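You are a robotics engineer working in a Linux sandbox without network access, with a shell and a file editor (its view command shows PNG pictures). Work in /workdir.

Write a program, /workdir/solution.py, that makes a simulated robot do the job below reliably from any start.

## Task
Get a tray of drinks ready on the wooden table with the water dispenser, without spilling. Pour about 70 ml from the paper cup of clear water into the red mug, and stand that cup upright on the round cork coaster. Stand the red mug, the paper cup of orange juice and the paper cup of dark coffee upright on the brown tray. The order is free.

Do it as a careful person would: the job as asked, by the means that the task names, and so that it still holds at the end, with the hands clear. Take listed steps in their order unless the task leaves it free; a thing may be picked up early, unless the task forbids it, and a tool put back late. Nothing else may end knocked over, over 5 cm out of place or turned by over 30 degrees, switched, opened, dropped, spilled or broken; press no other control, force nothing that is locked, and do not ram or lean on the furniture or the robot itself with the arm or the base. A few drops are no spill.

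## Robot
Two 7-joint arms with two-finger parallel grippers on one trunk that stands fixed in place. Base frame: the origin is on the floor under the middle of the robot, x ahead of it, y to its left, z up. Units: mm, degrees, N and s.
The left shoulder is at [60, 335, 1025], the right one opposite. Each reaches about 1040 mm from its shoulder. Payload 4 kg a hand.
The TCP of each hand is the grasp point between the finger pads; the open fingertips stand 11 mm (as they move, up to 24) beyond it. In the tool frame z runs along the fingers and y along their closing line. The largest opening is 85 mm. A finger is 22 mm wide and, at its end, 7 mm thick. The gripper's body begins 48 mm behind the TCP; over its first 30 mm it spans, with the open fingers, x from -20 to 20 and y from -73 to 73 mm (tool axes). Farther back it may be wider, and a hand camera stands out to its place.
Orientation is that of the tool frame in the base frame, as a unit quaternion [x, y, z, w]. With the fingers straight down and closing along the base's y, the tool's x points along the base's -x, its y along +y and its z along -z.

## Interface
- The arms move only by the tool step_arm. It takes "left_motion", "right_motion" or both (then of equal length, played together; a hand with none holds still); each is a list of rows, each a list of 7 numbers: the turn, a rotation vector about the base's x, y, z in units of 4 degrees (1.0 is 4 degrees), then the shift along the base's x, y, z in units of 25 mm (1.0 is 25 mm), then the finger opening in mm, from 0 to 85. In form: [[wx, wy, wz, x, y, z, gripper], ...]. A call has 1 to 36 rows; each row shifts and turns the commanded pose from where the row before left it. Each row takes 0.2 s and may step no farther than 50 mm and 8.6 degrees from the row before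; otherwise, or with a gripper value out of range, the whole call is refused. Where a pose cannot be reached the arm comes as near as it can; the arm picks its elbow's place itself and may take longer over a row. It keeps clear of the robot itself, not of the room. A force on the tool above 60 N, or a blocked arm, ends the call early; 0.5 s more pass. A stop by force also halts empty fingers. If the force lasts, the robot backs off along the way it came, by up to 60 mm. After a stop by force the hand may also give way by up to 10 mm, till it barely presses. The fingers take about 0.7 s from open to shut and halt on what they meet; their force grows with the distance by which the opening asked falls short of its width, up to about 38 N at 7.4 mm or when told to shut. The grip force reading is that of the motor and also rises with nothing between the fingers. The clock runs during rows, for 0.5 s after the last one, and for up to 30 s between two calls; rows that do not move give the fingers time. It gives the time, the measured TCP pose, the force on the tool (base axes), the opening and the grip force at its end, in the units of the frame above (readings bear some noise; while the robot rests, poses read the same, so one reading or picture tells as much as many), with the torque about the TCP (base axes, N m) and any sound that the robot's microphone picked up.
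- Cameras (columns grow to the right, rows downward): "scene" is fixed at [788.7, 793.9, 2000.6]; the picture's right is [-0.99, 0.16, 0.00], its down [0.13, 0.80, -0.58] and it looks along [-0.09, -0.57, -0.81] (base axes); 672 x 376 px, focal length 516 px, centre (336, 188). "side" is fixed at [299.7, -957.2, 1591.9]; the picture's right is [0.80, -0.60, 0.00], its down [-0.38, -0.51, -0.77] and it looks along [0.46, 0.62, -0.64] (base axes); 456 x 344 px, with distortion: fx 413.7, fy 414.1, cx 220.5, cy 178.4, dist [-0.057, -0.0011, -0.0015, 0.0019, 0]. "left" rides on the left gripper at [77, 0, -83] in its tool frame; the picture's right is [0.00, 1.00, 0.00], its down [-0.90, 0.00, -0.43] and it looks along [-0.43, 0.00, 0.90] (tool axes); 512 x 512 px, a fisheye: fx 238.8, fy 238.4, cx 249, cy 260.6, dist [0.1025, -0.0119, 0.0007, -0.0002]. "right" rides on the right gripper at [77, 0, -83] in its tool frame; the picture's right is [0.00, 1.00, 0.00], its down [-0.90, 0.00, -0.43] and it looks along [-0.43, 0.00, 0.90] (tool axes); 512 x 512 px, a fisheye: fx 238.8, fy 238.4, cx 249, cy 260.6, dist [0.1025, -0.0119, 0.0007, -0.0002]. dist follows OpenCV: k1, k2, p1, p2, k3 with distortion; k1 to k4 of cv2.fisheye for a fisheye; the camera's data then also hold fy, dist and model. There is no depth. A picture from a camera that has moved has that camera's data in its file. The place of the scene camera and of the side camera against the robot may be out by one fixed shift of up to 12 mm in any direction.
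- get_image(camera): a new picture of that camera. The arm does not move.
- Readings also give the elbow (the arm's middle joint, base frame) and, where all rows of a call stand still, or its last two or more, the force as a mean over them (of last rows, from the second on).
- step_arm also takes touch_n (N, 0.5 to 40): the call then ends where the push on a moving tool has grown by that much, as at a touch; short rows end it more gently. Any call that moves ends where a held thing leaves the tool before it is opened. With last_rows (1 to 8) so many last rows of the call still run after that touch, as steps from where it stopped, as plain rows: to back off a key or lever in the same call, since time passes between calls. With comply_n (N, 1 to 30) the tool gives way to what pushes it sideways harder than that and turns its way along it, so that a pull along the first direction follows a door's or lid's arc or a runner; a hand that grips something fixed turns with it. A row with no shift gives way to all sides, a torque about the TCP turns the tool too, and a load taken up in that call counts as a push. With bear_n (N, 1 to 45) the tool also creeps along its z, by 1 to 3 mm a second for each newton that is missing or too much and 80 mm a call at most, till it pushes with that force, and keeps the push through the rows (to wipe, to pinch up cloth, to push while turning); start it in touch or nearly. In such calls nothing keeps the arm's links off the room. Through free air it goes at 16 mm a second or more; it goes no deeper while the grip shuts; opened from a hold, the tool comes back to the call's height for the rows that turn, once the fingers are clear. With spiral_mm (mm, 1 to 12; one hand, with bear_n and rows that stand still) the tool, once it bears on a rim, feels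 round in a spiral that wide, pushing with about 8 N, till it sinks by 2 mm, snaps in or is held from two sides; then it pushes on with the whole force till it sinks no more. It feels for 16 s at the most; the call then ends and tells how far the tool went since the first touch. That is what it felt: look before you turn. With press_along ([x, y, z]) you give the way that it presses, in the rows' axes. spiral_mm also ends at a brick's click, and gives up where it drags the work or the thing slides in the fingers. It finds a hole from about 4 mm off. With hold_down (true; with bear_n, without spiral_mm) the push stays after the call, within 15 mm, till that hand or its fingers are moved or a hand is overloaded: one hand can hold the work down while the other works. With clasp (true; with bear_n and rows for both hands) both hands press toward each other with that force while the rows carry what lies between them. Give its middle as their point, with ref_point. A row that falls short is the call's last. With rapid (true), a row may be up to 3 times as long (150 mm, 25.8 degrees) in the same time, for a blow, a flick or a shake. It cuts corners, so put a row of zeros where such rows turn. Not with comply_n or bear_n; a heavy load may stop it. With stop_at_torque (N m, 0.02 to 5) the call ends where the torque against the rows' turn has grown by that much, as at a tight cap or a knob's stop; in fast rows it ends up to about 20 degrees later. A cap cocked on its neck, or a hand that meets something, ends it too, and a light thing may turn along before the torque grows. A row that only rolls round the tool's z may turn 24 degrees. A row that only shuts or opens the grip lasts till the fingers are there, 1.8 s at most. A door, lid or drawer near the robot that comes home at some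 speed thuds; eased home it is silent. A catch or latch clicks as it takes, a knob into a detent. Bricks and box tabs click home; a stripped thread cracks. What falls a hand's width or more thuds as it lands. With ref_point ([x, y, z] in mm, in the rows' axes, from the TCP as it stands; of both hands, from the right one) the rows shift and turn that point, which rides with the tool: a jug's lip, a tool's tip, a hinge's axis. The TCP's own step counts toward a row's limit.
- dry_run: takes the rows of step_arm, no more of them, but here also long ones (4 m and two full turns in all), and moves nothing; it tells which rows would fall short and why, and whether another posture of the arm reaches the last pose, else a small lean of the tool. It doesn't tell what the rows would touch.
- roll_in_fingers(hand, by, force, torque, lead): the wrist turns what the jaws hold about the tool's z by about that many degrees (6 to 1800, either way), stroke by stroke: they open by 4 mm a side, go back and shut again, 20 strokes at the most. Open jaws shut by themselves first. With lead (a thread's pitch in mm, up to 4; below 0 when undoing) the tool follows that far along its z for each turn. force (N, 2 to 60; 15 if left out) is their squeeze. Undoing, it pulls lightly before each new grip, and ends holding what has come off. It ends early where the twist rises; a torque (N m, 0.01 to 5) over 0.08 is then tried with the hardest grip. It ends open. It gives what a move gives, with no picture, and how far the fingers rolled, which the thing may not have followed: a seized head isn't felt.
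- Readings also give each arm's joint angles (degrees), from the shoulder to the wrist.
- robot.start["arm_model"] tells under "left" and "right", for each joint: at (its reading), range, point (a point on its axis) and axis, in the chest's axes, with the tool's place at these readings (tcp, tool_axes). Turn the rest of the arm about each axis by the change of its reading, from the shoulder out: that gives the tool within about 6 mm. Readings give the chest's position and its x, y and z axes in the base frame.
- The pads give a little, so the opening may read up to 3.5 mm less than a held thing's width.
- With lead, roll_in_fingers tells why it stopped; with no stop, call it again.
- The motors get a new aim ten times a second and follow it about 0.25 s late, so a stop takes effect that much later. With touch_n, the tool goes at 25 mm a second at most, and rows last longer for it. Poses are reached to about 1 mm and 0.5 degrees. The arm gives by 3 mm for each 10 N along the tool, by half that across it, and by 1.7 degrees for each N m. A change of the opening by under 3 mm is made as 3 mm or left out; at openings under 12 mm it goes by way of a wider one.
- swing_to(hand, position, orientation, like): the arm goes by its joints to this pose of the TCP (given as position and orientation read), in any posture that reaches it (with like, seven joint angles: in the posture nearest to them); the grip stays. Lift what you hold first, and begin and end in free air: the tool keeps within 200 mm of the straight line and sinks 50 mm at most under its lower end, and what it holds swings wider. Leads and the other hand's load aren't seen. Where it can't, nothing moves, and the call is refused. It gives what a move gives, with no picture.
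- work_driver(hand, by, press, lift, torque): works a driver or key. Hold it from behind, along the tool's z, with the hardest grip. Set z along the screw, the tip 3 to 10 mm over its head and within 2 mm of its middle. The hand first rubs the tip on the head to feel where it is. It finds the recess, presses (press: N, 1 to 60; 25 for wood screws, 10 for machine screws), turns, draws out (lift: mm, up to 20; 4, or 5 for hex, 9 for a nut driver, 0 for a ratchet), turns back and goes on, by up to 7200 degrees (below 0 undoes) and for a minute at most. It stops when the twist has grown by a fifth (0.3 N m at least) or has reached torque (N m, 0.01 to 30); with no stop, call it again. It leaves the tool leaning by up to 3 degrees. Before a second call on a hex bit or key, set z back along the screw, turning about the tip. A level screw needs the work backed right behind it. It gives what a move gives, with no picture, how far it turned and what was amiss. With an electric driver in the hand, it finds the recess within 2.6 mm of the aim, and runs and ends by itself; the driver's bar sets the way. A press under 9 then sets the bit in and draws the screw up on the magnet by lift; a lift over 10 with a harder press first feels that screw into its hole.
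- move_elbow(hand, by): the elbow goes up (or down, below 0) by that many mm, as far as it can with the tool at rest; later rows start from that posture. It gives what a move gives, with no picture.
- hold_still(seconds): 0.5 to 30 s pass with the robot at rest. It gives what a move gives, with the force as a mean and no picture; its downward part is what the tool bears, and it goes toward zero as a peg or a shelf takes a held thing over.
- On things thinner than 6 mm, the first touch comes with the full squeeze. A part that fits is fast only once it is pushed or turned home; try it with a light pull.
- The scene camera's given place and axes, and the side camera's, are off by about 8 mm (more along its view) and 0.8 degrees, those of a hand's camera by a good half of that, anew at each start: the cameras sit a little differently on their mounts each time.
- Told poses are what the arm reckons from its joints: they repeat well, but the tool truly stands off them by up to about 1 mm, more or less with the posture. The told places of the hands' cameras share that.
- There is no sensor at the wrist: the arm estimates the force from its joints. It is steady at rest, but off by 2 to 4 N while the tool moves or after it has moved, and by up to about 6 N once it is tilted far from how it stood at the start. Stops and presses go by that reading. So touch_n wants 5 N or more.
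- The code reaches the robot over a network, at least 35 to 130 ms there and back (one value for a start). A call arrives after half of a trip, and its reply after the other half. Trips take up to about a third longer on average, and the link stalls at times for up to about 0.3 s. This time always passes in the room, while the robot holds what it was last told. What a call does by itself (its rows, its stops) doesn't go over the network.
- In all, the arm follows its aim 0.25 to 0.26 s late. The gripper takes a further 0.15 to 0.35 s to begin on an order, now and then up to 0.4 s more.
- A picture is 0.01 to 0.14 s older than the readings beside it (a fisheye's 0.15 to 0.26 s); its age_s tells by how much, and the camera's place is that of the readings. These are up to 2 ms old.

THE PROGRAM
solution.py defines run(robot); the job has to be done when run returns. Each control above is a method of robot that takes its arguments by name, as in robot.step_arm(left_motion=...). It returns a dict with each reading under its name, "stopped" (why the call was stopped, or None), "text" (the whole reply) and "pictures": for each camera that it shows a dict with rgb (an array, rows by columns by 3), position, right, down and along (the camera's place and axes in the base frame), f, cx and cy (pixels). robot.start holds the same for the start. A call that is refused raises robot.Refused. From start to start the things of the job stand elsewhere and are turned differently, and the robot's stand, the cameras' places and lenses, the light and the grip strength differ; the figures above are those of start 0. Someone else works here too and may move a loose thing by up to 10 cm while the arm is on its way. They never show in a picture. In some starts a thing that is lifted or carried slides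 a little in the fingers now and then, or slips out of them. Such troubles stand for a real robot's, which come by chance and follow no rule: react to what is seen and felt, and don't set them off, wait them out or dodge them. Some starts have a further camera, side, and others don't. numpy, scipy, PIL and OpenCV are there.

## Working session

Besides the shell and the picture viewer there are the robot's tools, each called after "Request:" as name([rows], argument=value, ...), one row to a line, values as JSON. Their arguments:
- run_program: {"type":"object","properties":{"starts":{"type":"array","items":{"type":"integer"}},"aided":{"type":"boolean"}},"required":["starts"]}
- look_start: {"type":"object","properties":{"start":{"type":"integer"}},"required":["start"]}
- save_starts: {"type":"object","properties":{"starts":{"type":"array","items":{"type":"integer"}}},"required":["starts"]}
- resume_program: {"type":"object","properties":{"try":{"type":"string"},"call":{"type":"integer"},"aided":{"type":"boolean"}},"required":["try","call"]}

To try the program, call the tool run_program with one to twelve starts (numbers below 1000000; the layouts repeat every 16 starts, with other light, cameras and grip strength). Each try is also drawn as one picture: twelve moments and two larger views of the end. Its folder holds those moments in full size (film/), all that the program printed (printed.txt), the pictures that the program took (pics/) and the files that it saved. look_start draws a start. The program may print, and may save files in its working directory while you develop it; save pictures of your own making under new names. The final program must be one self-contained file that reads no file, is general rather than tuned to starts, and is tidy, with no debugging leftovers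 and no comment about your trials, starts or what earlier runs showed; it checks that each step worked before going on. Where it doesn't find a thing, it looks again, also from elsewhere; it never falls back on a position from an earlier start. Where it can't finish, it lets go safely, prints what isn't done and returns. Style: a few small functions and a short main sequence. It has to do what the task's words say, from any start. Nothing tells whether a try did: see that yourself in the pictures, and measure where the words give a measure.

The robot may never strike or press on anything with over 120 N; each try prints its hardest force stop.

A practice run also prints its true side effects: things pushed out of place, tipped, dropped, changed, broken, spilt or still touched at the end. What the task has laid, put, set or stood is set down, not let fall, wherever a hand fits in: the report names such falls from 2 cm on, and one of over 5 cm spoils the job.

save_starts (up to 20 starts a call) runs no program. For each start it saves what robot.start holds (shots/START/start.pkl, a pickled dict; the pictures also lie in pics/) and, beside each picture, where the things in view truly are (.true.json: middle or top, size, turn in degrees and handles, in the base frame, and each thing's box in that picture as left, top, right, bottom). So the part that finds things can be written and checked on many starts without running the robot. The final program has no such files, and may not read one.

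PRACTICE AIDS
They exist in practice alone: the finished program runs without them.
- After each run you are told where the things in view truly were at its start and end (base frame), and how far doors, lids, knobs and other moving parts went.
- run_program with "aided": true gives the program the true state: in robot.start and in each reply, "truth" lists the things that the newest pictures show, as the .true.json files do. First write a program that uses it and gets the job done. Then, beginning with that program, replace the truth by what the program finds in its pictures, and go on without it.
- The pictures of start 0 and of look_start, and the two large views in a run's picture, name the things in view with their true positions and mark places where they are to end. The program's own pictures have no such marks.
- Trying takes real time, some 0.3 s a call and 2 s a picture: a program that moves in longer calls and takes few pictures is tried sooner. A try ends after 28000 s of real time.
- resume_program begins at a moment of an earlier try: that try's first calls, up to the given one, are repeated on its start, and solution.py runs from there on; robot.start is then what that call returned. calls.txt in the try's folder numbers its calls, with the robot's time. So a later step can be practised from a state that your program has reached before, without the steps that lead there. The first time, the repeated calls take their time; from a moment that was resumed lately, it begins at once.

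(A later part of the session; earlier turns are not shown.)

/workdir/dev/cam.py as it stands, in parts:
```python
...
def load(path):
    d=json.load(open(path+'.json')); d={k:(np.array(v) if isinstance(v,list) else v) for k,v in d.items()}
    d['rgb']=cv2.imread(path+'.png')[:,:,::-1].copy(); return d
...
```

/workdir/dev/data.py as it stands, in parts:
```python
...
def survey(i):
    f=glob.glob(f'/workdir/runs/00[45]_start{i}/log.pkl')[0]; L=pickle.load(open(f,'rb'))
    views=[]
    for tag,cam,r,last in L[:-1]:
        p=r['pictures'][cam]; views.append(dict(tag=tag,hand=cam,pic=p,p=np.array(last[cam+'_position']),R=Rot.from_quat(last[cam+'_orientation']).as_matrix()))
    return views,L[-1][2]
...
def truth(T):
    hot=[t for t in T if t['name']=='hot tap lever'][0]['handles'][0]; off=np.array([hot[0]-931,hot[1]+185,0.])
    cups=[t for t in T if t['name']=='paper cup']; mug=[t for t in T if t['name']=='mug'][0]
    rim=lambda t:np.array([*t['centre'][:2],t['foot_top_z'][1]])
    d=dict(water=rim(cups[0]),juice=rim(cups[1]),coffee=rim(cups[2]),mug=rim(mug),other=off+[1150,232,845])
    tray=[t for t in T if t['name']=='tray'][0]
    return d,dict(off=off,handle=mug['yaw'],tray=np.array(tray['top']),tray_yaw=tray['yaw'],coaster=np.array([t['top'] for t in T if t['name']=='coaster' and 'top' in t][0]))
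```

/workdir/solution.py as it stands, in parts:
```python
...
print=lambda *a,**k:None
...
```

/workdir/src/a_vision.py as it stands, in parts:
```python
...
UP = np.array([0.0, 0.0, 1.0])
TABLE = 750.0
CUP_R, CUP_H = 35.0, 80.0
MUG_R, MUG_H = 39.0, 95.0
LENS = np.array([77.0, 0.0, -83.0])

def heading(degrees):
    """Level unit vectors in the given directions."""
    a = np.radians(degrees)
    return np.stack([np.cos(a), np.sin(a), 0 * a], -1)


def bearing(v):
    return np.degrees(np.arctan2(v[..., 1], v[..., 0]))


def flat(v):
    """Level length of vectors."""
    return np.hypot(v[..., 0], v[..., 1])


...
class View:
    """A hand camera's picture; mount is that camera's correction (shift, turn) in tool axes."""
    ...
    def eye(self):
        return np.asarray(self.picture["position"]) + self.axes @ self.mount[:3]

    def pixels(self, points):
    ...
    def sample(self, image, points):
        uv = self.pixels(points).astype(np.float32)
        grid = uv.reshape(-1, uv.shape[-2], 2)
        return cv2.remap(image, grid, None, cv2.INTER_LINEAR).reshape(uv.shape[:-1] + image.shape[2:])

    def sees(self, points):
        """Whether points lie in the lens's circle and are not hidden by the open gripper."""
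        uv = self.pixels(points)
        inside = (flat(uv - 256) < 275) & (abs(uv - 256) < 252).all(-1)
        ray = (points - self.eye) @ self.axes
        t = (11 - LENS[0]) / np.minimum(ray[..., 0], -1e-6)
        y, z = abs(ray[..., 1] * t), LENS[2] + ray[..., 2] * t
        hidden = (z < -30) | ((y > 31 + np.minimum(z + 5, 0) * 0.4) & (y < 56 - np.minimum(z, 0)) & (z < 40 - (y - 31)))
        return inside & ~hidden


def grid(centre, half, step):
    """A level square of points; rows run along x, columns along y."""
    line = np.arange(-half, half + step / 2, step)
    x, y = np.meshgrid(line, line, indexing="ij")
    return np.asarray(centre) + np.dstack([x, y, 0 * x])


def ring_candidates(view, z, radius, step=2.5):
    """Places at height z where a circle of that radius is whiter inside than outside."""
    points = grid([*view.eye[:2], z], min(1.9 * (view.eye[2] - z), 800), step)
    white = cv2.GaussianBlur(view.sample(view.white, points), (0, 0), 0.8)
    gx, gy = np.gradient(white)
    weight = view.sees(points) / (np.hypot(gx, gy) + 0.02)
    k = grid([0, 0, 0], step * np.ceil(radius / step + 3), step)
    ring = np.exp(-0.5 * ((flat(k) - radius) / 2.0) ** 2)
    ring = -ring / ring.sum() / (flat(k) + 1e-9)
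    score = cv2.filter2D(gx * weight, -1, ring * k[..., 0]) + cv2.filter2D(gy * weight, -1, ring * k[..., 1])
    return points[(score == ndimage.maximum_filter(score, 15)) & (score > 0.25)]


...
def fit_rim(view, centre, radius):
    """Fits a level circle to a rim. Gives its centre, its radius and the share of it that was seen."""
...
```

View /workdir/dev/v.png

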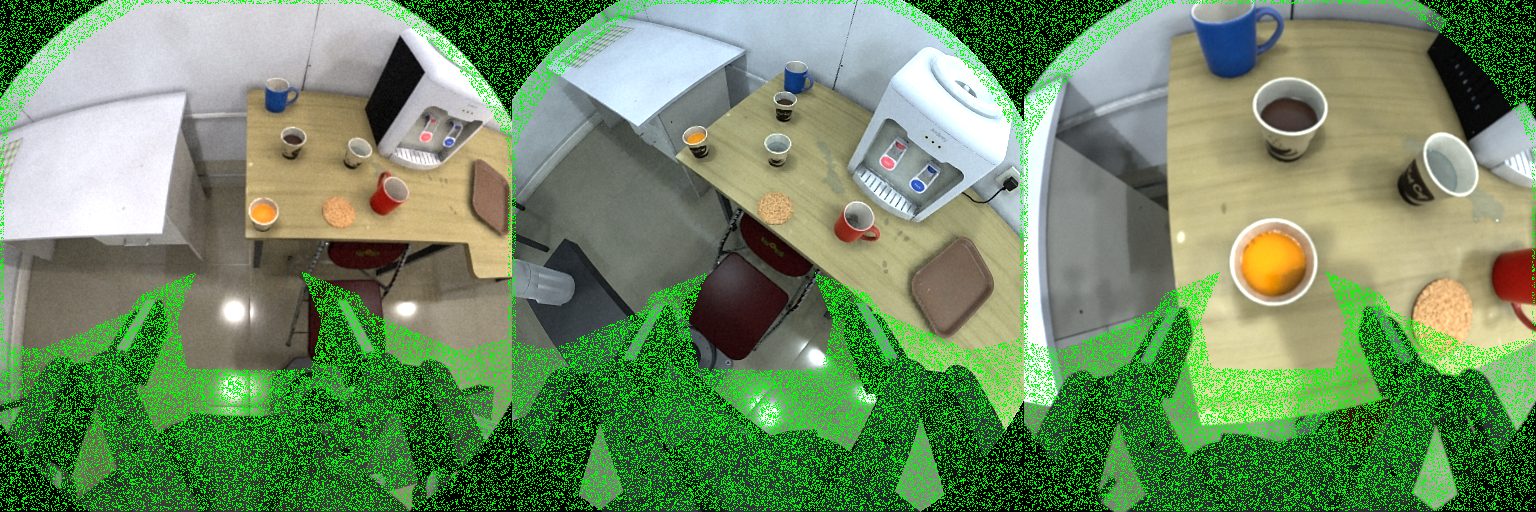

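```bash
cd /workdir; python3 - <<'EOF'
import re
s=open('src/a_vision.py').read()
a=s.index('    def sees('); b=s.index('def grid(')
s=s[:a]+'''    def sees(self, points):
        """Whether points lie in the lens's circle and are not hidden by the open gripper."""
        uv = self.pixels(points)
        p = self.picture
        aside, down = abs(uv[..., 0] - p["cx"]) / p["f"], (uv[..., 1] - p["cy"]) / p["f"]
        clear = down < np.interp(aside, *GRIPPER_OUTLINE)
        return clear & (flat(uv - [p["cx"], p["cy"]]) < 1.16 * p["f"]) & (abs(uv - 255.5) < 252).all(-1)


'''+s[b:]
s=s.replace('LENS = np','GRIPPER_OUTLINE = ([0, 0.28, 0.3, 0.44, 0.62, 0.86, 1.1], [0.58, 0.58, 0.11, 0.12, 0.33, 0.35, 0.62])\nLENS = np')
s=s.replace('''    return points[(score == ndimage.maximum_filter(score, 15)) & (score > 0.25)]''','''    m=(score == ndimage.maximum_filter(score, 15)) & (score > 0.35)
    return zip(points[m],score[m])''')
open('src/a_vision.py','w').write(s)
EOF
cat > dev/t4.py <<'EOF'
import sys,time; sys.path[:0]=['dev','src']
from data import *; from a_vision import *
np.set_printoptions(precision=2,suppress=True,linewidth=200)
out=[]; t0=time.time()
for i in range(16):
    V,T=survey(i); tr,_=truth(T)
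    for k,v in enumerate(V):
        view=View(v['hand'],v['pic'],v['p'],v['R'],np.zeros(6))
        for z,r in ((830,35),(845,38)):
            for c,sc in ring_candidates(view,z,r):
                c2,r2,q=fit_rim(view,c,r)
                onp=lambda p:view.eye+(p-view.eye)*(z-view.eye[2])/(p[2]-view.eye[2])
                n=min(tr,key=lambda n:flat(onp(tr[n])-c2)); d=flat(onp(tr[n])-c2)
                e=view.eye-c2; slope=flat(e)/e[2]; px=np.linalg.norm(e)/239
                wall=np.median(view.sample(view.colour,c2+(r-3)*heading(bearing(e)+np.linspace(-40,40,9))-np.linspace(14,40,6)[:,None,None]*UP).reshape(-1,3),0)
                D=grid(c2,26,2); ins=view.sample(view.colour,D)[flat(D-c2)<27]
                rim=np.median(view.sample(view.colour,c2+(r2-1.5-px)*heading(np.arange(0,360,10))),0)
                out.append(dict(i=i,k=k,z=z,n=n if d<20 else None,c=c2,r=r2-.5*px,q=q,sc=sc,slope=slope,px=px,wall=wall,rim=rim,orange=np.mean(ins[:,2]<-.3),dark=np.mean((ins[:,0]<rim[0]-.75)&(ins[:,1]>-.03)),ins=np.median(ins,0)))
print(time.time()-t0)
pickle.dump(out,open('dev/rims.pkl','wb'))
P=lambda a:np.percentile(a,[0,5,50,95,100])
for n in ('water','juice','coffee','mug','other',None):
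  for z in (830,845):
    A=[o for o in out if o['n']==n and o['z']==z]; a=[o for o in A if o['q']>.75 and o['slope']<1.7]
    if n and (z==830)==(n in('mug','other')): print(n,z,len(a),'r',P([o['r'] for o in a])); continue
    print(n,z,len(A),len(a))
    for k in ('sc','r','orange','dark'): print('   ',k,P([o[k] for o in a]),end='')
    print('\n    wall',*[P([o['wall'][j] for o in a if o['slope']>.35]) for j in range(3)]);print('    rim ',*[P([o['rim'][j] for o in a]) for j in range(3)]); print('    ins ',*[P([o['ins'][j] for o in a]) for j in range(3)])
EOF
python3 dev/t4.py
```

```text
29.266618013381958
water 830 126 115
    sc [0.36 0.41 0.6  0.73 0.8 ]    r [34.01 34.82 36.51 37.69 38.02]    orange [0. 0. 0. 0. 0.]    dark [0. 0. 0. 0. 0.]
    wall [-1.23 -0.94 -0.29 -0.14  0.07] [-0.04 -0.    0.01  0.04  0.07] [-0.01  0.01  0.04  0.06  0.17]
    rim  [-0.04 -0.01  0.14  0.37  0.42] [-0.08 -0.07 -0.06 -0.06 -0.05] [0.18 0.18 0.2  0.23 0.23]
    ins  [-0.32 -0.29 -0.08  0.07  0.11] [-0.13 -0.12 -0.1  -0.09 -0.09] [0.2  0.22 0.24 0.25 0.26]
water 845 134 r [31.67 32.92 35.05 36.75 37.04]
juice 830 29 24
    sc [0.35 0.36 0.47 0.68 0.7 ]    r [34.15 34.31 35.41 36.77 37.72]    orange [0.2  0.21 0.4  0.88 0.9 ]    dark [0.   0.   0.   0.13 0.22]
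    wall [-1.04 -0.94 -0.37 -0.12  0.07] [-0.02 -0.02  0.    0.06  0.06] [-0.   -0.    0.04  0.1   0.14]
    rim  [-0.04 -0.01  0.2   0.39  0.44] [-0.04 -0.03 -0.01  0.01  0.03] [0.12 0.14 0.18 0.21 0.22]
    ins  [-0.39 -0.19 -0.07  0.05  0.09] [0.05 0.07 0.21 0.39 0.4 ] [-1.15 -0.95 -0.11  0.14  0.16]
juice 845 110 r [31.81 32.89 35.34 36.9  37.77]
coffee 830 58 40
    sc [0.35 0.36 0.44 0.63 0.73]    r [27.5  34.99 36.44 37.93 39.17]    orange [0.   0.   0.   0.   0.03]    dark [0.   0.02 0.27 0.65 0.73]
    wall [-1.16 -1.09 -0.35 -0.16 -0.1 ] [-0.01 -0.01  0.    0.05  0.05] [-0.02 -0.    0.04  0.06  0.07]
    rim  [-0.41 -0.18  0.08  0.27  0.31] [-0.08 -0.06 -0.05 -0.05 -0.04] [0.16 0.17 0.19 0.23 0.26]
    ins  [-1.13 -1.01 -0.32 -0.15 -0.15] [-0.08 -0.08 -0.06  0.1   0.11] [0.2  0.22 0.23 0.24 0.25]
coffee 845 119 r [32.42 33.42 35.59 37.5  38.63]
mug 830 1 r [40.25 40.25 40.25 40.25 40.25]
mug 845 79 71
    sc [0.38 0.42 0.66 0.83 0.89]    r [36.3  37.27 38.84 40.16 40.42]    orange [0. 0. 0. 0. 0.]    dark [0.   0.   0.07 0.46 0.54]
    wall [-1.91 -1.85 -1.42 -0.61 -0.38] [0.44 0.55 1.13 1.5  1.68] [-0.13 -0.1   0.01  0.17  0.19]
    rim  [-0.31 -0.15  0.07  0.29  0.33] [-0.03 -0.02  0.03  0.09  0.13] [0.2  0.2  0.23 0.25 0.25]
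    ins  [-0.77 -0.62 -0.29 -0.14 -0.12] [-0.05 -0.05 -0.03 -0.    0.01] [0.2  0.21 0.22 0.23 0.24]
other 830 4 r [38.31 38.41 39.23 39.95 40.03]
other 845 42 33
    sc [0.37 0.44 0.63 0.76 0.78]    r [36.54 37.29 38.56 40.03 40.55]    orange [0. 0. 0. 0. 0.]    dark [0.   0.   0.   0.   0.01]
    wall [-1.22 -1.15 -0.98 -0.78 -0.64] [-0.91 -0.89 -0.79 -0.3  -0.27] [0.66 0.68 0.91 0.96 0.98]
    rim  [-0.21 -0.18 -0.03  0.31  0.42] [-0.1  -0.1  -0.09 -0.08 -0.07] [0.28 0.28 0.32 0.35 0.36]
    ins  [-0.37 -0.34 -0.09 -0.03  0.06] [-0.07 -0.06 -0.06 -0.05 -0.05] [0.23 0.23 0.25 0.26 0.26]
None 830 3273 191
    sc [0.35 0.36 0.59 0.74 0.79]    r [25.82 27.31 31.93 39.5  41.37]    orange [0.   0.   0.   0.   0.32]    dark [0.   0.   0.   0.   0.08]
    wall [-1.86 -0.99 -0.16  0.08  0.15] [-0.94 -0.8  -0.06  0.01  1.54] [-0.02 -0.01  0.2   0.9   0.95]
    rim  [-1.02 -0.23  0.03  0.26  0.34] [-0.13 -0.11 -0.07  0.01  0.14] [-0.01  0.17  0.27  0.33  0.44]
    ins  [-0.89 -0.23  0.19  0.53  0.64] [-0.22 -0.15 -0.08  0.09  0.37] [-0.06  0.2   0.28  0.36  0.66]
None 845 2677 190
    sc [0.36 0.43 0.63 0.75 0.86]    r [28.48 32.66 37.35 40.18 40.57]    orange [0.   0.   0.   0.   0.48]    dark [0.  0.  0.  0.2 0.5]
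    wall [-2.07 -1.63 -0.32  0.01  0.19] [-0.93 -0.83 -0.04  1.35  1.6 ] [-0.11 -0.06  0.14  0.92  0.95]
    rim  [-1.06 -0.21  0.03  0.2   0.33] [-0.14 -0.1  -0.07  0.05  0.15] [0.08 0.19 0.24 0.32 0.34]
    ins  [-0.88 -0.44  0.01  0.51  0.62] [-0.16 -0.1  -0.07  0.05  0.25] [-0.23  0.21  0.24  0.32  0.51]
```

```bash
cd /workdir; cat > dev/t4.py <<'EOF'
import sys,time; sys.path[:0]=['dev','src']
from data import *; from a_vision import *
np.set_printoptions(precision=2,suppress=True,linewidth=200)
out=[]; t0=time.time(); miss=[]
for i in range(16):
    V,T=survey(i); tr,_=truth(T)
    for k,v in enumerate(V):
        view=View(v['hand'],v['pic'],v['p'],v['R'],np.zeros(6)); got=set()
        for z,r in ((838,38.5),):
            for c,sc in ring_candidates(view,z,r):
                c2,r2,q=fit_rim(view,c,r-1)
                onp=lambda p:view.eye+(p-view.eye)*(z-view.eye[2])/(p[2]-view.eye[2])
                n=min(tr,key=lambda n:flat(onp(tr[n])-c2)); d=flat(onp(tr[n])-c2)
                e=view.eye-c2; slope=flat(e)/e[2]; px=np.linalg.norm(e)/239
                wall=np.median(view.sample(view.colour,c2+(r-5)*heading(bearing(e)+np.linspace(-40,40,9))-np.linspace(14,40,6)[:,None,None]*UP).reshape(-1,3),0)
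                D=grid(c2,26,2); ins=view.sample(view.colour,D)[flat(D-c2)<27]
                rim=np.median(view.sample(view.colour,c2+(r2-1.5-px)*heading(np.arange(0,360,10))),0)
                edge=np.median(view.sample(view.colour,c2+(r2+.3*px)*heading(np.arange(0,360,10))),0)
                n=n if d<35 else None
                rr=(r2-.5*px)*((view.eye[2]-tr[n][2])/e[2] if n else 1)
                if q>.75: got.add(n)
                out.append(dict(i=i,k=k,z=z,n=n,c=c2,r=rr,q=q,sc=sc,slope=slope,px=px,wall=wall,rim=rim,edge=edge[1],orange=np.mean(ins[:,2]<-.3),dark=np.mean((ins[:,0]<rim[0]-.7)&(ins[:,1]>0)),blue=np.mean(ins[:,1]<rim[1]-.05),ins=np.median(ins,0),im=cv2.resize(view.sample(v['pic']['rgb'],grid(c2,60,1.5)),(80,80))))
        for n,c in tr.items():
            e=view.eye-c
            if n not in got and flat(e)/e[2]<1.6 and view.sees(c+42*heading(np.arange(0,360,30))).all(): miss.append((i,k,n,round(flat(e)/e[2],1)))
print(time.time()-t0, len(miss), miss)
pickle.dump(out,open('dev/rims.pkl','wb'))
P=lambda a:np.percentile(a,[0,5,50,95,100])
for n in ('water','juice','coffee','mug','other',None):
    A=[o for o in out if o['n']==n]; a=[o for o in A if o['q']>.75 and o['slope']<1.6]
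    print(n,len(A),len(a))
    for k in ('sc','r','edge','orange','dark','blue'): print('   ',k,P([o[k] for o in a]),end='\n' if k in('edge','blue') else '')
a=[o for o in out if o['n'] is None and o['q']>.75 and o['slope']<1.6][:120]
ims=[np.clip(o['im'][:,:,::-1]*1.5,0,255).astype(np.uint8) for o in a]
while len(ims)%20: ims.append(ims[0]*0)
cv2.imwrite('dev/v.png',np.vstack([np.hstack(ims[j:j+20]) for j in range(0,len(ims),20)]))
EOF
python3 dev/t4.py
```

```text
16.626410722732544 35 [(1, 1, 'other', np.float64(1.3)), (1, 3, 'other', np.float64(1.6)), (1, 5, 'mug', np.float64(0.3)), (1, 6, 'mug', np.float64(0.4)), (1, 7, 'mug', np.float64(0.1)), (2, 1, 'mug', np.float64(1.5)), (2, 6, 'other', np.float64(1.2)), (2, 7, 'other', np.float64(1.2)), (2, 10, 'juice', np.float64(0.1)), (3, 5, 'mug', np.float64(0.4)), (3, 8, 'mug', np.float64(0.4)), (4, 8, 'mug', np.float64(0.3)), (4, 9, 'mug', np.float64(0.4)), (4, 10, 'mug', np.float64(0.1)), (6, 2, 'mug', np.float64(1.3)), (6, 10, 'water', np.float64(0.1)), (7, 8, 'mug', np.float64(0.4)), (7, 9, 'mug', np.float64(0.3)), (7, 10, 'mug', np.float64(0.1)), (8, 2, 'mug', np.float64(0.6)), (8, 3, 'other', np.float64(1.6)), (9, 8, 'mug', np.float64(0.4)), (9, 9, 'mug', np.float64(0.4)), (9, 10, 'mug', np.float64(0.1)), (10, 3, 'other', np.float64(1.6)), (10, 8, 'mug', np.float64(0.4)), (10, 9, 'mug', np.float64(0.4)), (11, 8, 'mug', np.float64(0.3)), (11, 9, 'mug', np.float64(0.4)), (11, 10, 'mug', np.float64(0.1)), (12, 10, 'mug', np.float64(0.8)), (13, 3, 'other', np.float64(1.6)), (14, 3, 'other', np.float64(1.6)), (15, 1, 'mug', np.float64(1.5)), (15, 10, 'juice', np.float64(0.1))]
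water 151 137
    sc [0.46 0.65 0.82 0.86 0.87]    r [34.03 34.94 36.72 37.9  38.36]    edge [-0.04 -0.04 -0.03 -0.02 -0.02]
    orange [0. 0. 0. 0. 0.]    dark [0. 0. 0. 0. 0.]    blue [0.08 0.16 0.35 0.62 0.85]
juice 131 112
    sc [0.4  0.55 0.71 0.79 0.82]    r [34.64 35.15 36.73 38.05 38.75]    edge [-0.06 -0.05 -0.02 -0.    0.  ]
    orange [0.06 0.23 0.57 0.83 0.91]    dark [0.   0.   0.   0.04 0.27]    blue [0. 0. 0. 0. 0.]
coffee 149 113
    sc [0.65 0.68 0.77 0.84 0.84]    r [35.02 35.64 37.18 38.52 39.38]    edge [-0.04 -0.04 -0.03 -0.02 -0.02]
    orange [0.   0.   0.   0.   0.08]    dark [0.04 0.15 0.38 0.65 0.91]    blue [0.   0.   0.   0.   0.06]
mug 115 103
    sc [0.37 0.44 0.65 0.83 0.87]    r [36.3  37.26 38.74 40.25 40.51]    edge [0.04 0.05 0.14 0.23 0.44]
    orange [0. 0. 0. 0. 0.]    dark [0.   0.   0.   0.17 0.44]    blue [0.   0.   0.86 1.   1.  ]
other 72 47
    sc [0.37 0.44 0.59 0.74 0.78]    r [36.55 37.23 38.74 40.11 40.43]    edge [-0.16 -0.13 -0.11 -0.09 -0.08]
    orange [0. 0. 0. 0. 0.]    dark [0. 0. 0. 0. 0.]    blue [0. 0. 0. 0. 0.]
None 2565 109
    sc [0.36 0.43 0.62 0.72 0.73]    r [27.87 31.37 35.2  39.99 40.35]    edge [-0.15 -0.14 -0.07 -0.05  0.17]
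    orange [0. 0. 0. 0. 0.]    dark [0.   0.   0.   0.   0.01]    blue [0.   0.   0.   0.27 0.96]
```

View /workdir/dev/v.png

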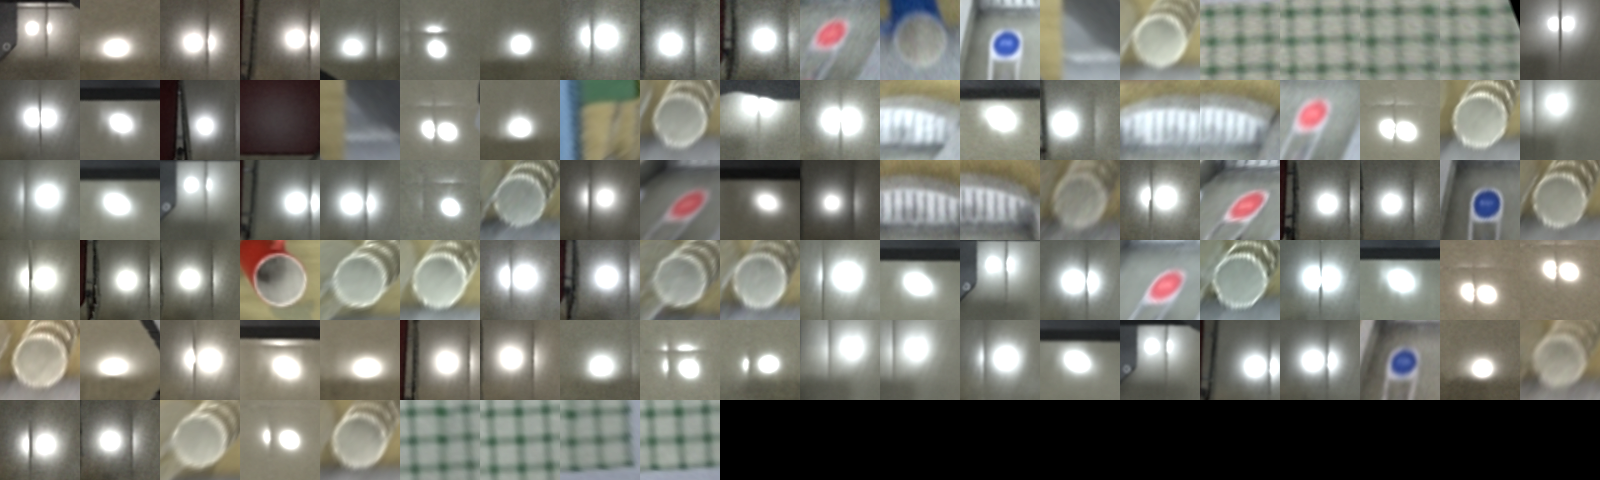

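```bash
cd /workdir; python3 - <<'EOF'
import pickle,sys; sys.path[:0]=['dev']
from data import *
for o in pickle.load(open('dev/rims.pkl','rb')):
    if o['n'] is None and o['q']>.75 and o['slope']<1.6 and (o['blue']>.03 or o['edge']>.03): print(o['i'],o['k'],o['c'].round(),round(o['slope'],2),round(o['edge'],2),round(o['blue'],2),o['wall'].round(2),o['rim'].round(2),round(o['r'],1),truth(survey(o['i'])[1])[0]['mug'])
s=open('src/a_vision.py').read()
s=s.replace('''    m=(score == ndimage.maximum_filter(score, 15)) & (score > 0.35)
    return zip(points[m],score[m])''','''    return points[(score == ndimage.maximum_filter(score, 15)) & (score > 0.42)]''')
s+='''

def name_rim(view, centre, radius):
    """Tells by the colours on, in and under a rim whose it is."""
    pixel = np.linalg.norm(centre - view.eye) / view.picture["f"]
    out = heading(np.arange(0, 360, 10))
    rim = np.median(view.sample(view.colour, centre + (radius - 1.5 - pixel) * out), 0)
    edge = np.median(view.sample(view.colour, centre + (radius + 0.3 * pixel) * out), 0)
    disc = grid(centre, 26, 2)
    inside = view.sample(view.colour, disc)[flat(disc - centre) < 27]
    near_side = centre + (radius - 5) * heading(bearing(view.eye - centre) + np.linspace(-40, 40, 9))
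    wall = np.median(view.sample(view.colour, near_side - np.linspace(14, 40, 6)[:, None, None] * UP), (0, 1))
    if not (rim[0] > -0.6 and 0.08 < rim[2] < 0.42):
        return None
    if np.mean(inside[:, 2] < -0.3) > 0.12:
        return "juice"
    if edge[1] > 0.02:
        return "mug" if np.mean(inside[:, 1] > 0.2) < 0.1 else None
    if edge[1] < -0.065:
        return "other mug" if wall[1] < -0.22 else None
    if np.mean((inside[:, 0] < rim[0] - 0.7) & (inside[:, 1] > 0)) > 0.1:
        return "coffee"
    if np.mean(inside[:, 1] < rim[1] - 0.05) > 0.07 and rim[2] < 0.27:
        return "water"


def find_vessels(view):
    """The rim centres of the cups and mugs that a picture shows, by name."""
    found = {}
    for z, edge, names in ((TABLE + CUP_H, 36.5, ("water", "juice", "coffee")), (TABLE + MUG_H, 38.5, ("mug", "other mug"))):
        for start in ring_candidates(view, z, edge + 0.5):
            centre, radius, share = fit_rim(view, start, edge)
            steep = (view.eye[2] - z) / np.linalg.norm(view.eye - centre)
            name = name_rim(view, centre, radius) if share > 0.7 and steep > 0.5 and abs(radius - edge) < 5 else None
            if name in names and share * steep > found.get(name, (0,))[0]:
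                found[name] = share * steep, centre
    return {name: centre for name, (_, centre) in found.items()}


def calibrate(sightings, mounts):
    """Corrects the cameras' mounts so that all (view, name, rim centre) agree on where the rims are."""
    names = sorted({name for _, name, _ in sightings})
    seen = [view.pixels(centre) for view, _, centre in sightings]
    start = [np.median([c for _, n, c in sightings if n == name], 0) for name in names]

    def misfit(x):
        mounts["left"][:], mounts["right"][:] = x[:6], x[6:12]
        rims = {name: np.array([*xy, c[2]]) for name, xy, c in zip(names, x[12:].reshape(-1, 2), start)}
        errors = [(view.pixels(rims[name]) - uv) / (0.3 + 120 / np.linalg.norm(view.eye - rims[name]))
                  for (view, name, _), uv in zip(sightings, seen)]
        return np.concatenate([*errors, x[:12] / np.tile([3, 3, 3, 0.35, 0.35, 0.35], 2) / 2])

    x = np.concatenate([mounts["left"], mounts["right"], *(c[:2] for c in start)])
    for loss in ("soft_l1", "cauchy"):
        x = least_squares(misfit, x, loss=loss).x
    misfit(x)
'''
open('src/a_vision.py','w').write(s)
EOF
cat > dev/t5.py <<'EOF'
import sys,time; sys.path[:0]=['dev','src']
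from data import *; from a_vision import *
np.set_printoptions(precision=1,suppress=True,linewidth=200)
t0=time.time(); E=[]; RR=[]; M={}
for i in range(16):
    V,T=survey(i); tr,_=truth(T); tr['other mug']=tr.pop('other')
    mounts={'left':np.zeros(6),'right':np.zeros(6)}
    views=[View(v['hand'],v['pic'],v['p'],v['R'],mounts[v['hand']]) for v in V]
    S=[(v,n,c) for v in views for n,c in find_vessels(v).items()]
    bad=[(views.index(v),n,c) for v,n,c in S if flat(c-tr[n])>35]
    first={n:sum(1 for v,m,c in S if m==n and views.index(v)<5) for n in tr}
    calibrate(S,mounts); M[i]=mounts
    res=[]
    for k in (7,10):
        v=views[k]; f=find_vessels(v)
        if not f: continue
        n=min(f,key=lambda n:flat(f[n]-v.eye)); res.append((n,(f[n]-tr[n])[:2])); E.append((f[n]-tr[n])[:2]); RR.append((n,fit_rim(v,f[n],37)[1]))
    print(i,list(first.values()),bad,mounts['left'],mounts['right'],res)
print(np.std(E,0),np.abs(E).max(0),time.time()-t0); print({n:np.round([r for m,r in RR if m==n],1) for n in tr})
pickle.dump(M,open('dev/mounts.pkl','wb'))
EOF
python3 dev/t5.py | sed 's/array//g'
```

```text
1 3 [ 883. -243.  838.] 0.94 -0.09 0.51 [-0.11 -0.1   0.33] [-0.1  -0.1   0.29] 34.4 [602.   2. 845.]
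2 0 [415. 965. 838.] 1.22 -0.14 0.2 [ 0.19 -0.13  0.22] [ 0.21 -0.12  0.22] 37.5 [ 430. -581.  845.]
2 0 [545. 971. 838.] 1.25 -0.14 0.19 [ 0.18 -0.14  0.22] [ 0.22 -0.13  0.22] 36.9 [ 430. -581.  845.]
2 0 [ 630. 1019.  838.] 1.38 -0.15 0.1 [ 0.13 -0.14  0.21] [ 0.17 -0.13  0.22] 37.1 [ 430. -581.  845.]
2 0 [ 628. 1057.  838.] 1.45 -0.14 0.19 [ 0.13 -0.15  0.21] [ 0.13 -0.13  0.21] 36.8 [ 430. -581.  845.]
3 3 [427. -37. 838.] 0.28 0.17 0.76 [-1.02  0.15  0.31] [-1.06  0.15  0.31] 38.1 [ 663. -146.  845.]
3 4 [  795. -1216.   838.] 1.55 -0.09 0.05 [-0.22 -0.05  0.01] [-0.12 -0.04  0.08] 31.3 [ 663. -146.  845.]
6 0 [ 927. -202.  838.] 1.41 -0.07 0.27 [-0.07 -0.1   0.32] [-0.04 -0.03  0.3 ] 35.4 [973.  45. 845.]
7 0 [ 937. -198.  838.] 1.42 -0.08 0.26 [-0.06 -0.1   0.32] [ 0.01 -0.04  0.29] 34.5 [708. -35. 845.]
7 3 [ 936. -246.  838.] 1.05 -0.1 0.55 [-0.3  -0.1   0.33] [-0.04 -0.1   0.29] 35.4 [708. -35. 845.]
8 2 [ 700. -102.  838.] 0.68 0.07 0.96 [-1.27  1.03  0.01] [-0.    0.04  0.22] 39.1 [ 661. -110.  845.]
10 1 [ 938. -255.  838.] 1.34 -0.08 0.18 [-0.09 -0.1   0.31] [ 0.   -0.04  0.29] 36.3 [ 732. -224.  845.]
13 3 [ 923. -295.  838.] 1.03 -0.09 0.55 [-0.2  -0.1   0.33] [ 0.02 -0.1   0.34] 32.0 [659. -54. 845.]
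15 0 [ 668. 1000.  838.] 1.37 -0.15 0.19 [ 0.05 -0.15  0.22] [ 0.07 -0.13  0.23] 35.9 [ 466. -592.  845.]
15 0 [672. 918. 838.] 1.22 -0.14 0.22 [ 0.08 -0.15  0.22] [ 0.12 -0.13  0.23] 36.3 [ 466. -592.  845.]
15 0 [ 706. 1047.  838.] 1.48 -0.14 0.11 [ 0.04 -0.15  0.22] [ 0.06 -0.13  0.23] 36.1 [ 466. -592.  845.]
15 0 [715. 920. 838.] 1.26 -0.14 0.17 [ 0.06 -0.15  0.21] [ 0.11 -0.13  0.23] 36.5 [ 466. -592.  845.]
0 [4, 4, 4, 4, 3] [] [ 1.   3.3 -3.2  0.6 -0.5  0.4] [ 1.8  1.9 -3.2 -0.6  0.3 -0.1] [('juice', ([ 0.5, -0.8])), ('mug', ([-17.7,  -1.2]))]
1 [4, 4, 4, 4, 4] [(1, 'other mug', ([1057.1,  316.7,  845. ]))] [ 0.4  3.5  8.  -0.4  0.   0.3] [-2.7  1.9 -2.8  0.4  0.1  0.5] [('mug', ([-14.9,   8. ])), ('mug', ([-15.5,   7.2]))]
2 [3, 4, 2, 1, 4] [] [ 1.7 -1.1  6.   0.1 -0.3 -0.5] [ 4.5 -2.  -7.  -0.  -0.5 -0.7] [('coffee', ([-0. ,  0.2])), ('juice', ([0.3, 0.6]))]
3 [4, 3, 3, 4, 2] [] [ 1.7 -1.4 -0.1 -0.1 -0.1  0.1] [-4.4  0.4 -1.9  0.1  0.1 -0. ] [('mug', ([ -8.7, -17.1])), ('mug', ([ -8.5, -16.5]))]
4 [4, 3, 4, 4, 2] [] [-0.3  2.2 -8.5 -0.4 -0.3 -0. ] [-0.5  5.8  7.3  0.3 -0.5 -0.2] [('mug', ([17.8, -7.2])), ('mug', ([18.4, -7.2]))]
5 [4, 3, 4, 4, 4] [] [ 0.1  0.3  4.1 -0.  -0.6  0.1] [ 5.8  3.4 -8.1  0.2  0.1 -0.2] [('juice', ([-0.2, -1.2])), ('mug', ([18.6, -1.2]))]
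6 [4, 4, 3, 3, 3] [] [-2.2 -1.6 -2.3  0.1  0.  -0.2] [ -0.5  -0.  -11.3  -0.   -0.2  -0.3] [('juice', ([ 0.8, -3. ])), ('water', ([ 0.7, -0.9]))]
7 [4, 4, 4, 4, 2] [] [-2.1  0.8 -6.  -0.  -0.4  0.3] [-3.4  0.1  5.8 -0.1  0.  -0.1] [('mug', ([-2.6, 18.5])), ('mug', ([-3.1, 18.5]))]
8 [4, 3, 2, 4, 3] [(2, 'mug', ([ 696.7, -105.2,  845. ])), (3, 'other mug', ([1079.1,  328.8,  845. ]))] [ 0.9  2.6 -4.7  0.   0.2  0.5] [ 3.3  0.6 -8.8 -0.4 -1.5 -0.3] [('mug', ([19.9, -2.3])), ('mug', ([19.7, -2.2]))]
9 [4, 2, 3, 4, 3] [] [-0.4  1.3 -5.2 -0.1  0.4 -0. ] [-2.7 -2.1  8.1 -0.7  0.3 -1.2] [('mug', ([ -8.6, -16.2])), ('mug', ([ -7.6, -17. ]))]
10 [4, 4, 3, 4, 3] [(3, 'other mug', ([1121. ,  270.7,  845. ]))] [-5.9 -5.8  0.5  0.2 -0.5 -0. ] [-0.5  2.1  2.8  0.1 -0.7  0.7] [('juice', ([-1.3,  0.7])), ('mug', ([-1.1, 19. ]))]
11 [4, 4, 4, 4, 2] [] [ 0.2  0.9 -0.9 -0.   0.5 -0.3] [-1.4 -1.4  4.3  0.1 -0.4  0.6] [('juice', ([-0.6, -2.2])), ('mug', ([ 0.1, 16.2]))]
12 [4, 3, 4, 4, 2] [] [ 0.6  0.2  1.1  0.7  0.1 -0.1] [ 0.8 -4.4  2.3 -0.8 -0.1  0. ] [('juice', ([ 0.9, -0. ])), ('water', ([2. , 1.1]))]
13 [4, 4, 4, 4, 2] [] [ 5.7  2.4 -6.6 -0.  -0.9 -0.4] [ 2.6  4.9 -7.   0.8  0.4  0. ] [('mug', ([-14.8,  12.1])), ('mug', ([-14.6,  12. ]))]
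14 [4, 4, 4, 4, 2] [] [ 3.6 -0.4 -6.2  0.2 -0.2  0.1] [ 4.8  4.8  1.2  0.1 -0.2 -0.2] [('mug', ([ 8.1, 14.6])), ('mug', ([ 7.3, 13.8]))]
15 [3, 4, 5, 1, 5] [] [-0.3  1.1 -4.7  0.  -0.4  0.3] [  0.9  -0.4 -10.   -0.3  -0.   -0.2] [('juice', ([-0.6, -1.3])), ('juice', ([-0.8, -2.6]))]
[10.3 10.2] [19.9 19. ] 31.299766778945923
{'water': ([36.4, 36.4]), 'juice': ([36.6, 36.4, 36.5, 36.5, 36.5, 36.1, 36.6, 36.5, 36.2]), 'coffee': ([36.5]), 'mug': ([38.9, 39.6, 39.3, 39. , 39.1, 39.1, 38.6, 38.6, 38.5, 38.9, 38.9, 39.2, 39.1, 39.5, 38.9, 39.1, 39.4, 39.1, 39. , 38.6]), 'other mug': ([], dtype=float64)}
```

```bash
cd /workdir
sed -i "s/mug=rim(mug),other=off+\[1150,232,845\])/mug=rim(mug)-19*np.array([np.cos(np.radians(mug['yaw'])),np.sin(np.radians(mug['yaw'])),0]),other=off+[1150,251,845])/" dev/data.py
cat > dev/t6.py <<'EOF'
import sys,time; sys.path[:0]=['dev','src']
from data import *; from a_vision import *
np.set_printoptions(precision=1,suppress=True,linewidth=200)
M=pickle.load(open('dev/mounts.pkl','rb'))
def centre_line(views):
    ys=np.arange(-70,70.1,.25); zs=np.arange(-62,8,.5)
    P=np.stack([np.full((len(zs),len(ys)),14.),*np.meshgrid(ys,zs)],-1)
    im=np.min([v.sample(v.white,v.tcp+P@v.axes.T) for v in views],0)
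    g=np.gradient(cv2.GaussianBlur(im,(0,0),1.5),axis=1); g=g/(abs(g)+.01)
    c=[-(g[:,60+s:500+s]*g[:,::-1][:,60-s:500-s]).mean() for s in range(-50,51)]
    k=int(np.argmax(c)); a,b,d=c[k-1:k+2]
    return (k-50+.5*(a-d)/(a-2*b+d))*.25,b,im
ims=[]
for i in range(16):
    V,T=survey(i); tr,_=truth(T); row=[]
    for h,k in (('left',7),('right',10)):
        vs=[View(v['hand'],v['pic'],v['p'],v['R'],M[i][h]) for v in V if v['hand']==h]
        s,b,im=centre_line(vs); s1=[centre_line([v])[0] for v in vs[:3]]
        v=vs[-1]; f=find_vessels(v); n=min(f,key=lambda n:flat(f[n]-v.eye)); e=(f[n]-tr[n])@v.axes
        row.append(f'{h} sym {s:5.1f} ({b:.2f}) single {np.array(s1)} lat err {e[1]:5.1f} fwd {(f[n]-tr[n])@heading(bearing(v.axes[:,2])):5.1f}')
        if i<3: ims.append(np.clip((im-2)*80,0,255).astype(np.uint8))
    print(i,*row)
cv2.imwrite('dev/v.png',np.vstack([np.hstack(ims[j:j+2]) for j in (0,2,4)]))
EOF
python3 dev/t6.py
```

```text
0 left sym  -0.1 (0.04) single [ 0.5 -0.2 -0.2] lat err   0.7 fwd   0.5 right sym  -0.7 (0.07) single [-1.1 -0.5 -1.1] lat err   0.3 fwd   1.2
1 left sym  -0.7 (0.05) single [-0.4 -1.2 -1.5] lat err  -1.5 fwd   1.9 right sym   0.4 (0.09) single [-0.2  0.6 -0.3] lat err   1.4 fwd   1.3
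2 left sym  -0.3 (0.11) single [-0.9  1.1  0.8] lat err  -0.1 fwd  -0.2 right sym   0.2 (0.10) single [ 0.2 -0.2  0.7] lat err  -0.5 fwd   0.4
3 left sym   0.5 (0.11) single [ 0.7  0.5 -0.5] lat err   0.1 fwd   0.7 right sym   0.5 (0.05) single [ 0.3  1.  -0.2] lat err   0.1 fwd   0.7
4 left sym   0.8 (0.04) single [1.2 0.8 0.1] lat err   1.0 fwd   0.3 right sym   2.7 (0.08) single [2.7 3.2 1.7] lat err   1.1 fwd  -0.2
5 left sym   1.8 (0.07) single [2.3 1.4 1.2] lat err   1.2 fwd  -0.0 right sym   1.1 (0.07) single [0.4 1.5 0.5] lat err  -0.5 fwd  -0.1
6 left sym   1.7 (0.04) single [1.7 1.  0.5] lat err   2.9 fwd   1.0 right sym   1.3 (0.06) single [1.  1.6 0.9] lat err   1.2 fwd   0.0
7 left sym  -0.4 (0.04) single [ 0.  -0.8 -1.2] lat err  -0.4 fwd   0.9 right sym   0.5 (0.07) single [ 0.3 -0.1  0.5] lat err   0.4 fwd   0.5
8 left sym  -0.7 (0.08) single [-0.2 -1.4 -2.7] lat err  -0.7 fwd   0.8 right sym  -1.6 (0.05) single [-1.7 -1.4 -2.2] lat err   0.2 fwd   0.9
9 left sym   0.9 (0.05) single [1.2 1.  0.2] lat err  -0.6 fwd  -0.1 right sym  -1.5 (0.05) single [-1.7 -1.1 -2.5] lat err   0.8 fwd   1.0
10 left sym -12.1 (0.03) single [-0.6 -1.1 -1.2] lat err  -0.6 fwd  -1.3 right sym   0.0 (0.06) single [ 0.1  0.4 -0. ] lat err  -0.0 fwd   0.2
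11 left sym   2.2 (0.07) single [2.1 2.2 2.1] lat err   2.1 fwd  -0.8 right sym   0.9 (0.09) single [ 0.4  0.5 -0. ] lat err   2.5 fwd  -1.1
12 left sym   1.1 (0.05) single [1.1 1.1 0.3] lat err   0.0 fwd   0.9 right sym  -0.1 (0.08) single [-0.5 -0.1 -0. ] lat err  -0.2 fwd   2.2
13 left sym   9.3 (0.04) single [-1.2 -1.6 -1.1] lat err  -0.1 fwd  -0.1 right sym   1.3 (0.08) single [1.2 1.2 1.8] lat err   0.1 fwd   0.2
14 left sym   1.2 (0.06) single [2.  0.8 0.3] lat err   2.2 fwd   1.1 right sym   3.7 (0.04) single [3.5 4.2 3.2] lat err   2.3 fwd  -2.6
15 left sym   3.2 (0.12) single [3.1 4.  3.3] lat err   1.4 fwd   0.3 right sym   0.8 (0.11) single [1.  0.4 0.2] lat err   2.3 fwd  -1.5
```

View /workdir/dev/v.png

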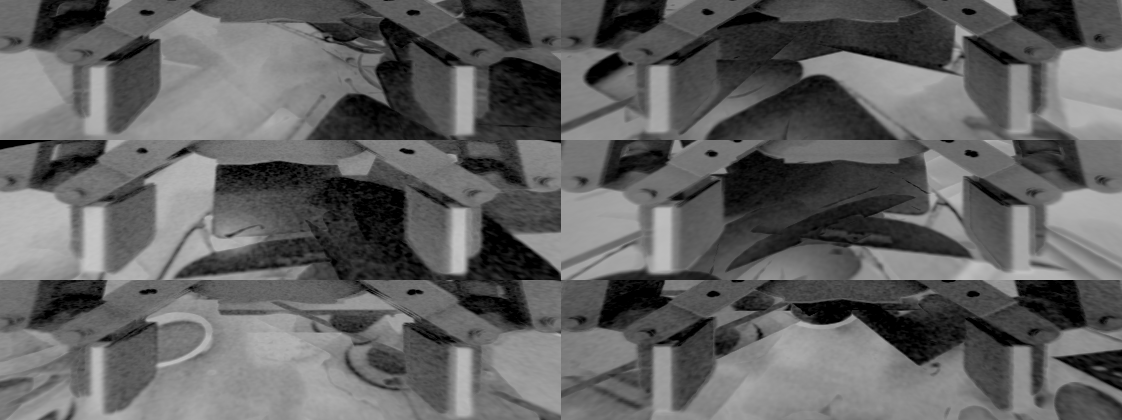

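```bash
cd /workdir; cat > dev/t7.py <<'EOF'
import sys,time; sys.path[:0]=['dev','src']
from data import *; from a_vision import *
np.set_printoptions(precision=2,suppress=True,linewidth=200)
M=pickle.load(open('dev/mounts.pkl','rb'))
def backproject(v,uv,x):
    f=lambda q:v.pixels(v.tcp+v.axes@np.array([x,*q]))-uv
    return least_squares(f,[0,-50]).x
def holes(views,guess):
    im=np.mean([v.white for v in views],0)
    spot=cv2.GaussianBlur(im,(0,0),5)-cv2.GaussianBlur(im,(0,0),2)
    ring=cv2.morphologyEx(cv2.GaussianBlur(im,(0,0),1.2),cv2.MORPH_BLACKHAT,cv2.getStructuringElement(cv2.MORPH_ELLIPSE,(13,13)))
    spot=np.minimum(spot,cv2.GaussianBlur(ring,(0,0),1.5))
    cut=lambda im,p,r:cv2.getRectSubPix(im,(2*r+1,2*r+1),tuple(map(float,p)))
    wide=ndimage.maximum_filter(spot,9)
    tot=np.min([cut(wide,p,36) for p in guess],0); sh=np.array(np.unravel_index(cv2.GaussianBlur(tot,(0,0),2).argmax(),tot.shape)[::-1])-36
    out=[]
    for p in guess+sh:
        c=cut(spot,p,8); p=p+np.array(np.unravel_index(c.argmax(),c.shape)[::-1])-8
        for _ in range(3):
            c=np.maximum(cut(spot,p,4)-.4*c.max(),0); p=p+np.array(ndimage.center_of_mass(c)[::-1])-4; c=cut(spot,p,4)
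        out.append(p)
    return np.array(out),tot.max()
G=np.array([[128,418],[140,447],[370,418],[358,447.]]); R=[]; ims=[]; H={}
for i in range(16):
    V,T=survey(i)
    for h in ('left','right'):
        vs=[View(v['hand'],v['pic'],v['p'],v['R'],M[i][h]) for v in V[:5] if v['hand']==h]
        uv,s=holes(vs,G); H[i,h]=uv
        R.append([backproject(vs[0],p,19.5) for p in uv])
        im=np.clip(vs[0].picture['rgb'][:,:,::-1]*3.,0,255).astype(np.uint8)
        for p in uv: cv2.circle(im,tuple(p.round().astype(int)),8,(0,255,0))
        ims.append(np.hstack([im[385:490,90:180],im[385:490,320:410]]))
R=np.array(R); print(np.median(R,0),R.std(0)); pickle.dump(H,open('dev/holes.pkl','wb'))
cv2.imwrite('dev/v.png',np.vstack([np.hstack(ims[j:j+8]) for j in range(0,32,8)]))
EOF
python3 dev/t7.py
```

```text
[[-29.88 -57.96]
 [-24.03 -64.82]
 [ 30.67 -57.94]
 [ 25.06 -64.65]] [[4.31 7.67]
 [3.8  6.66]
 [4.97 7.4 ]
 [4.35 7.08]]
```

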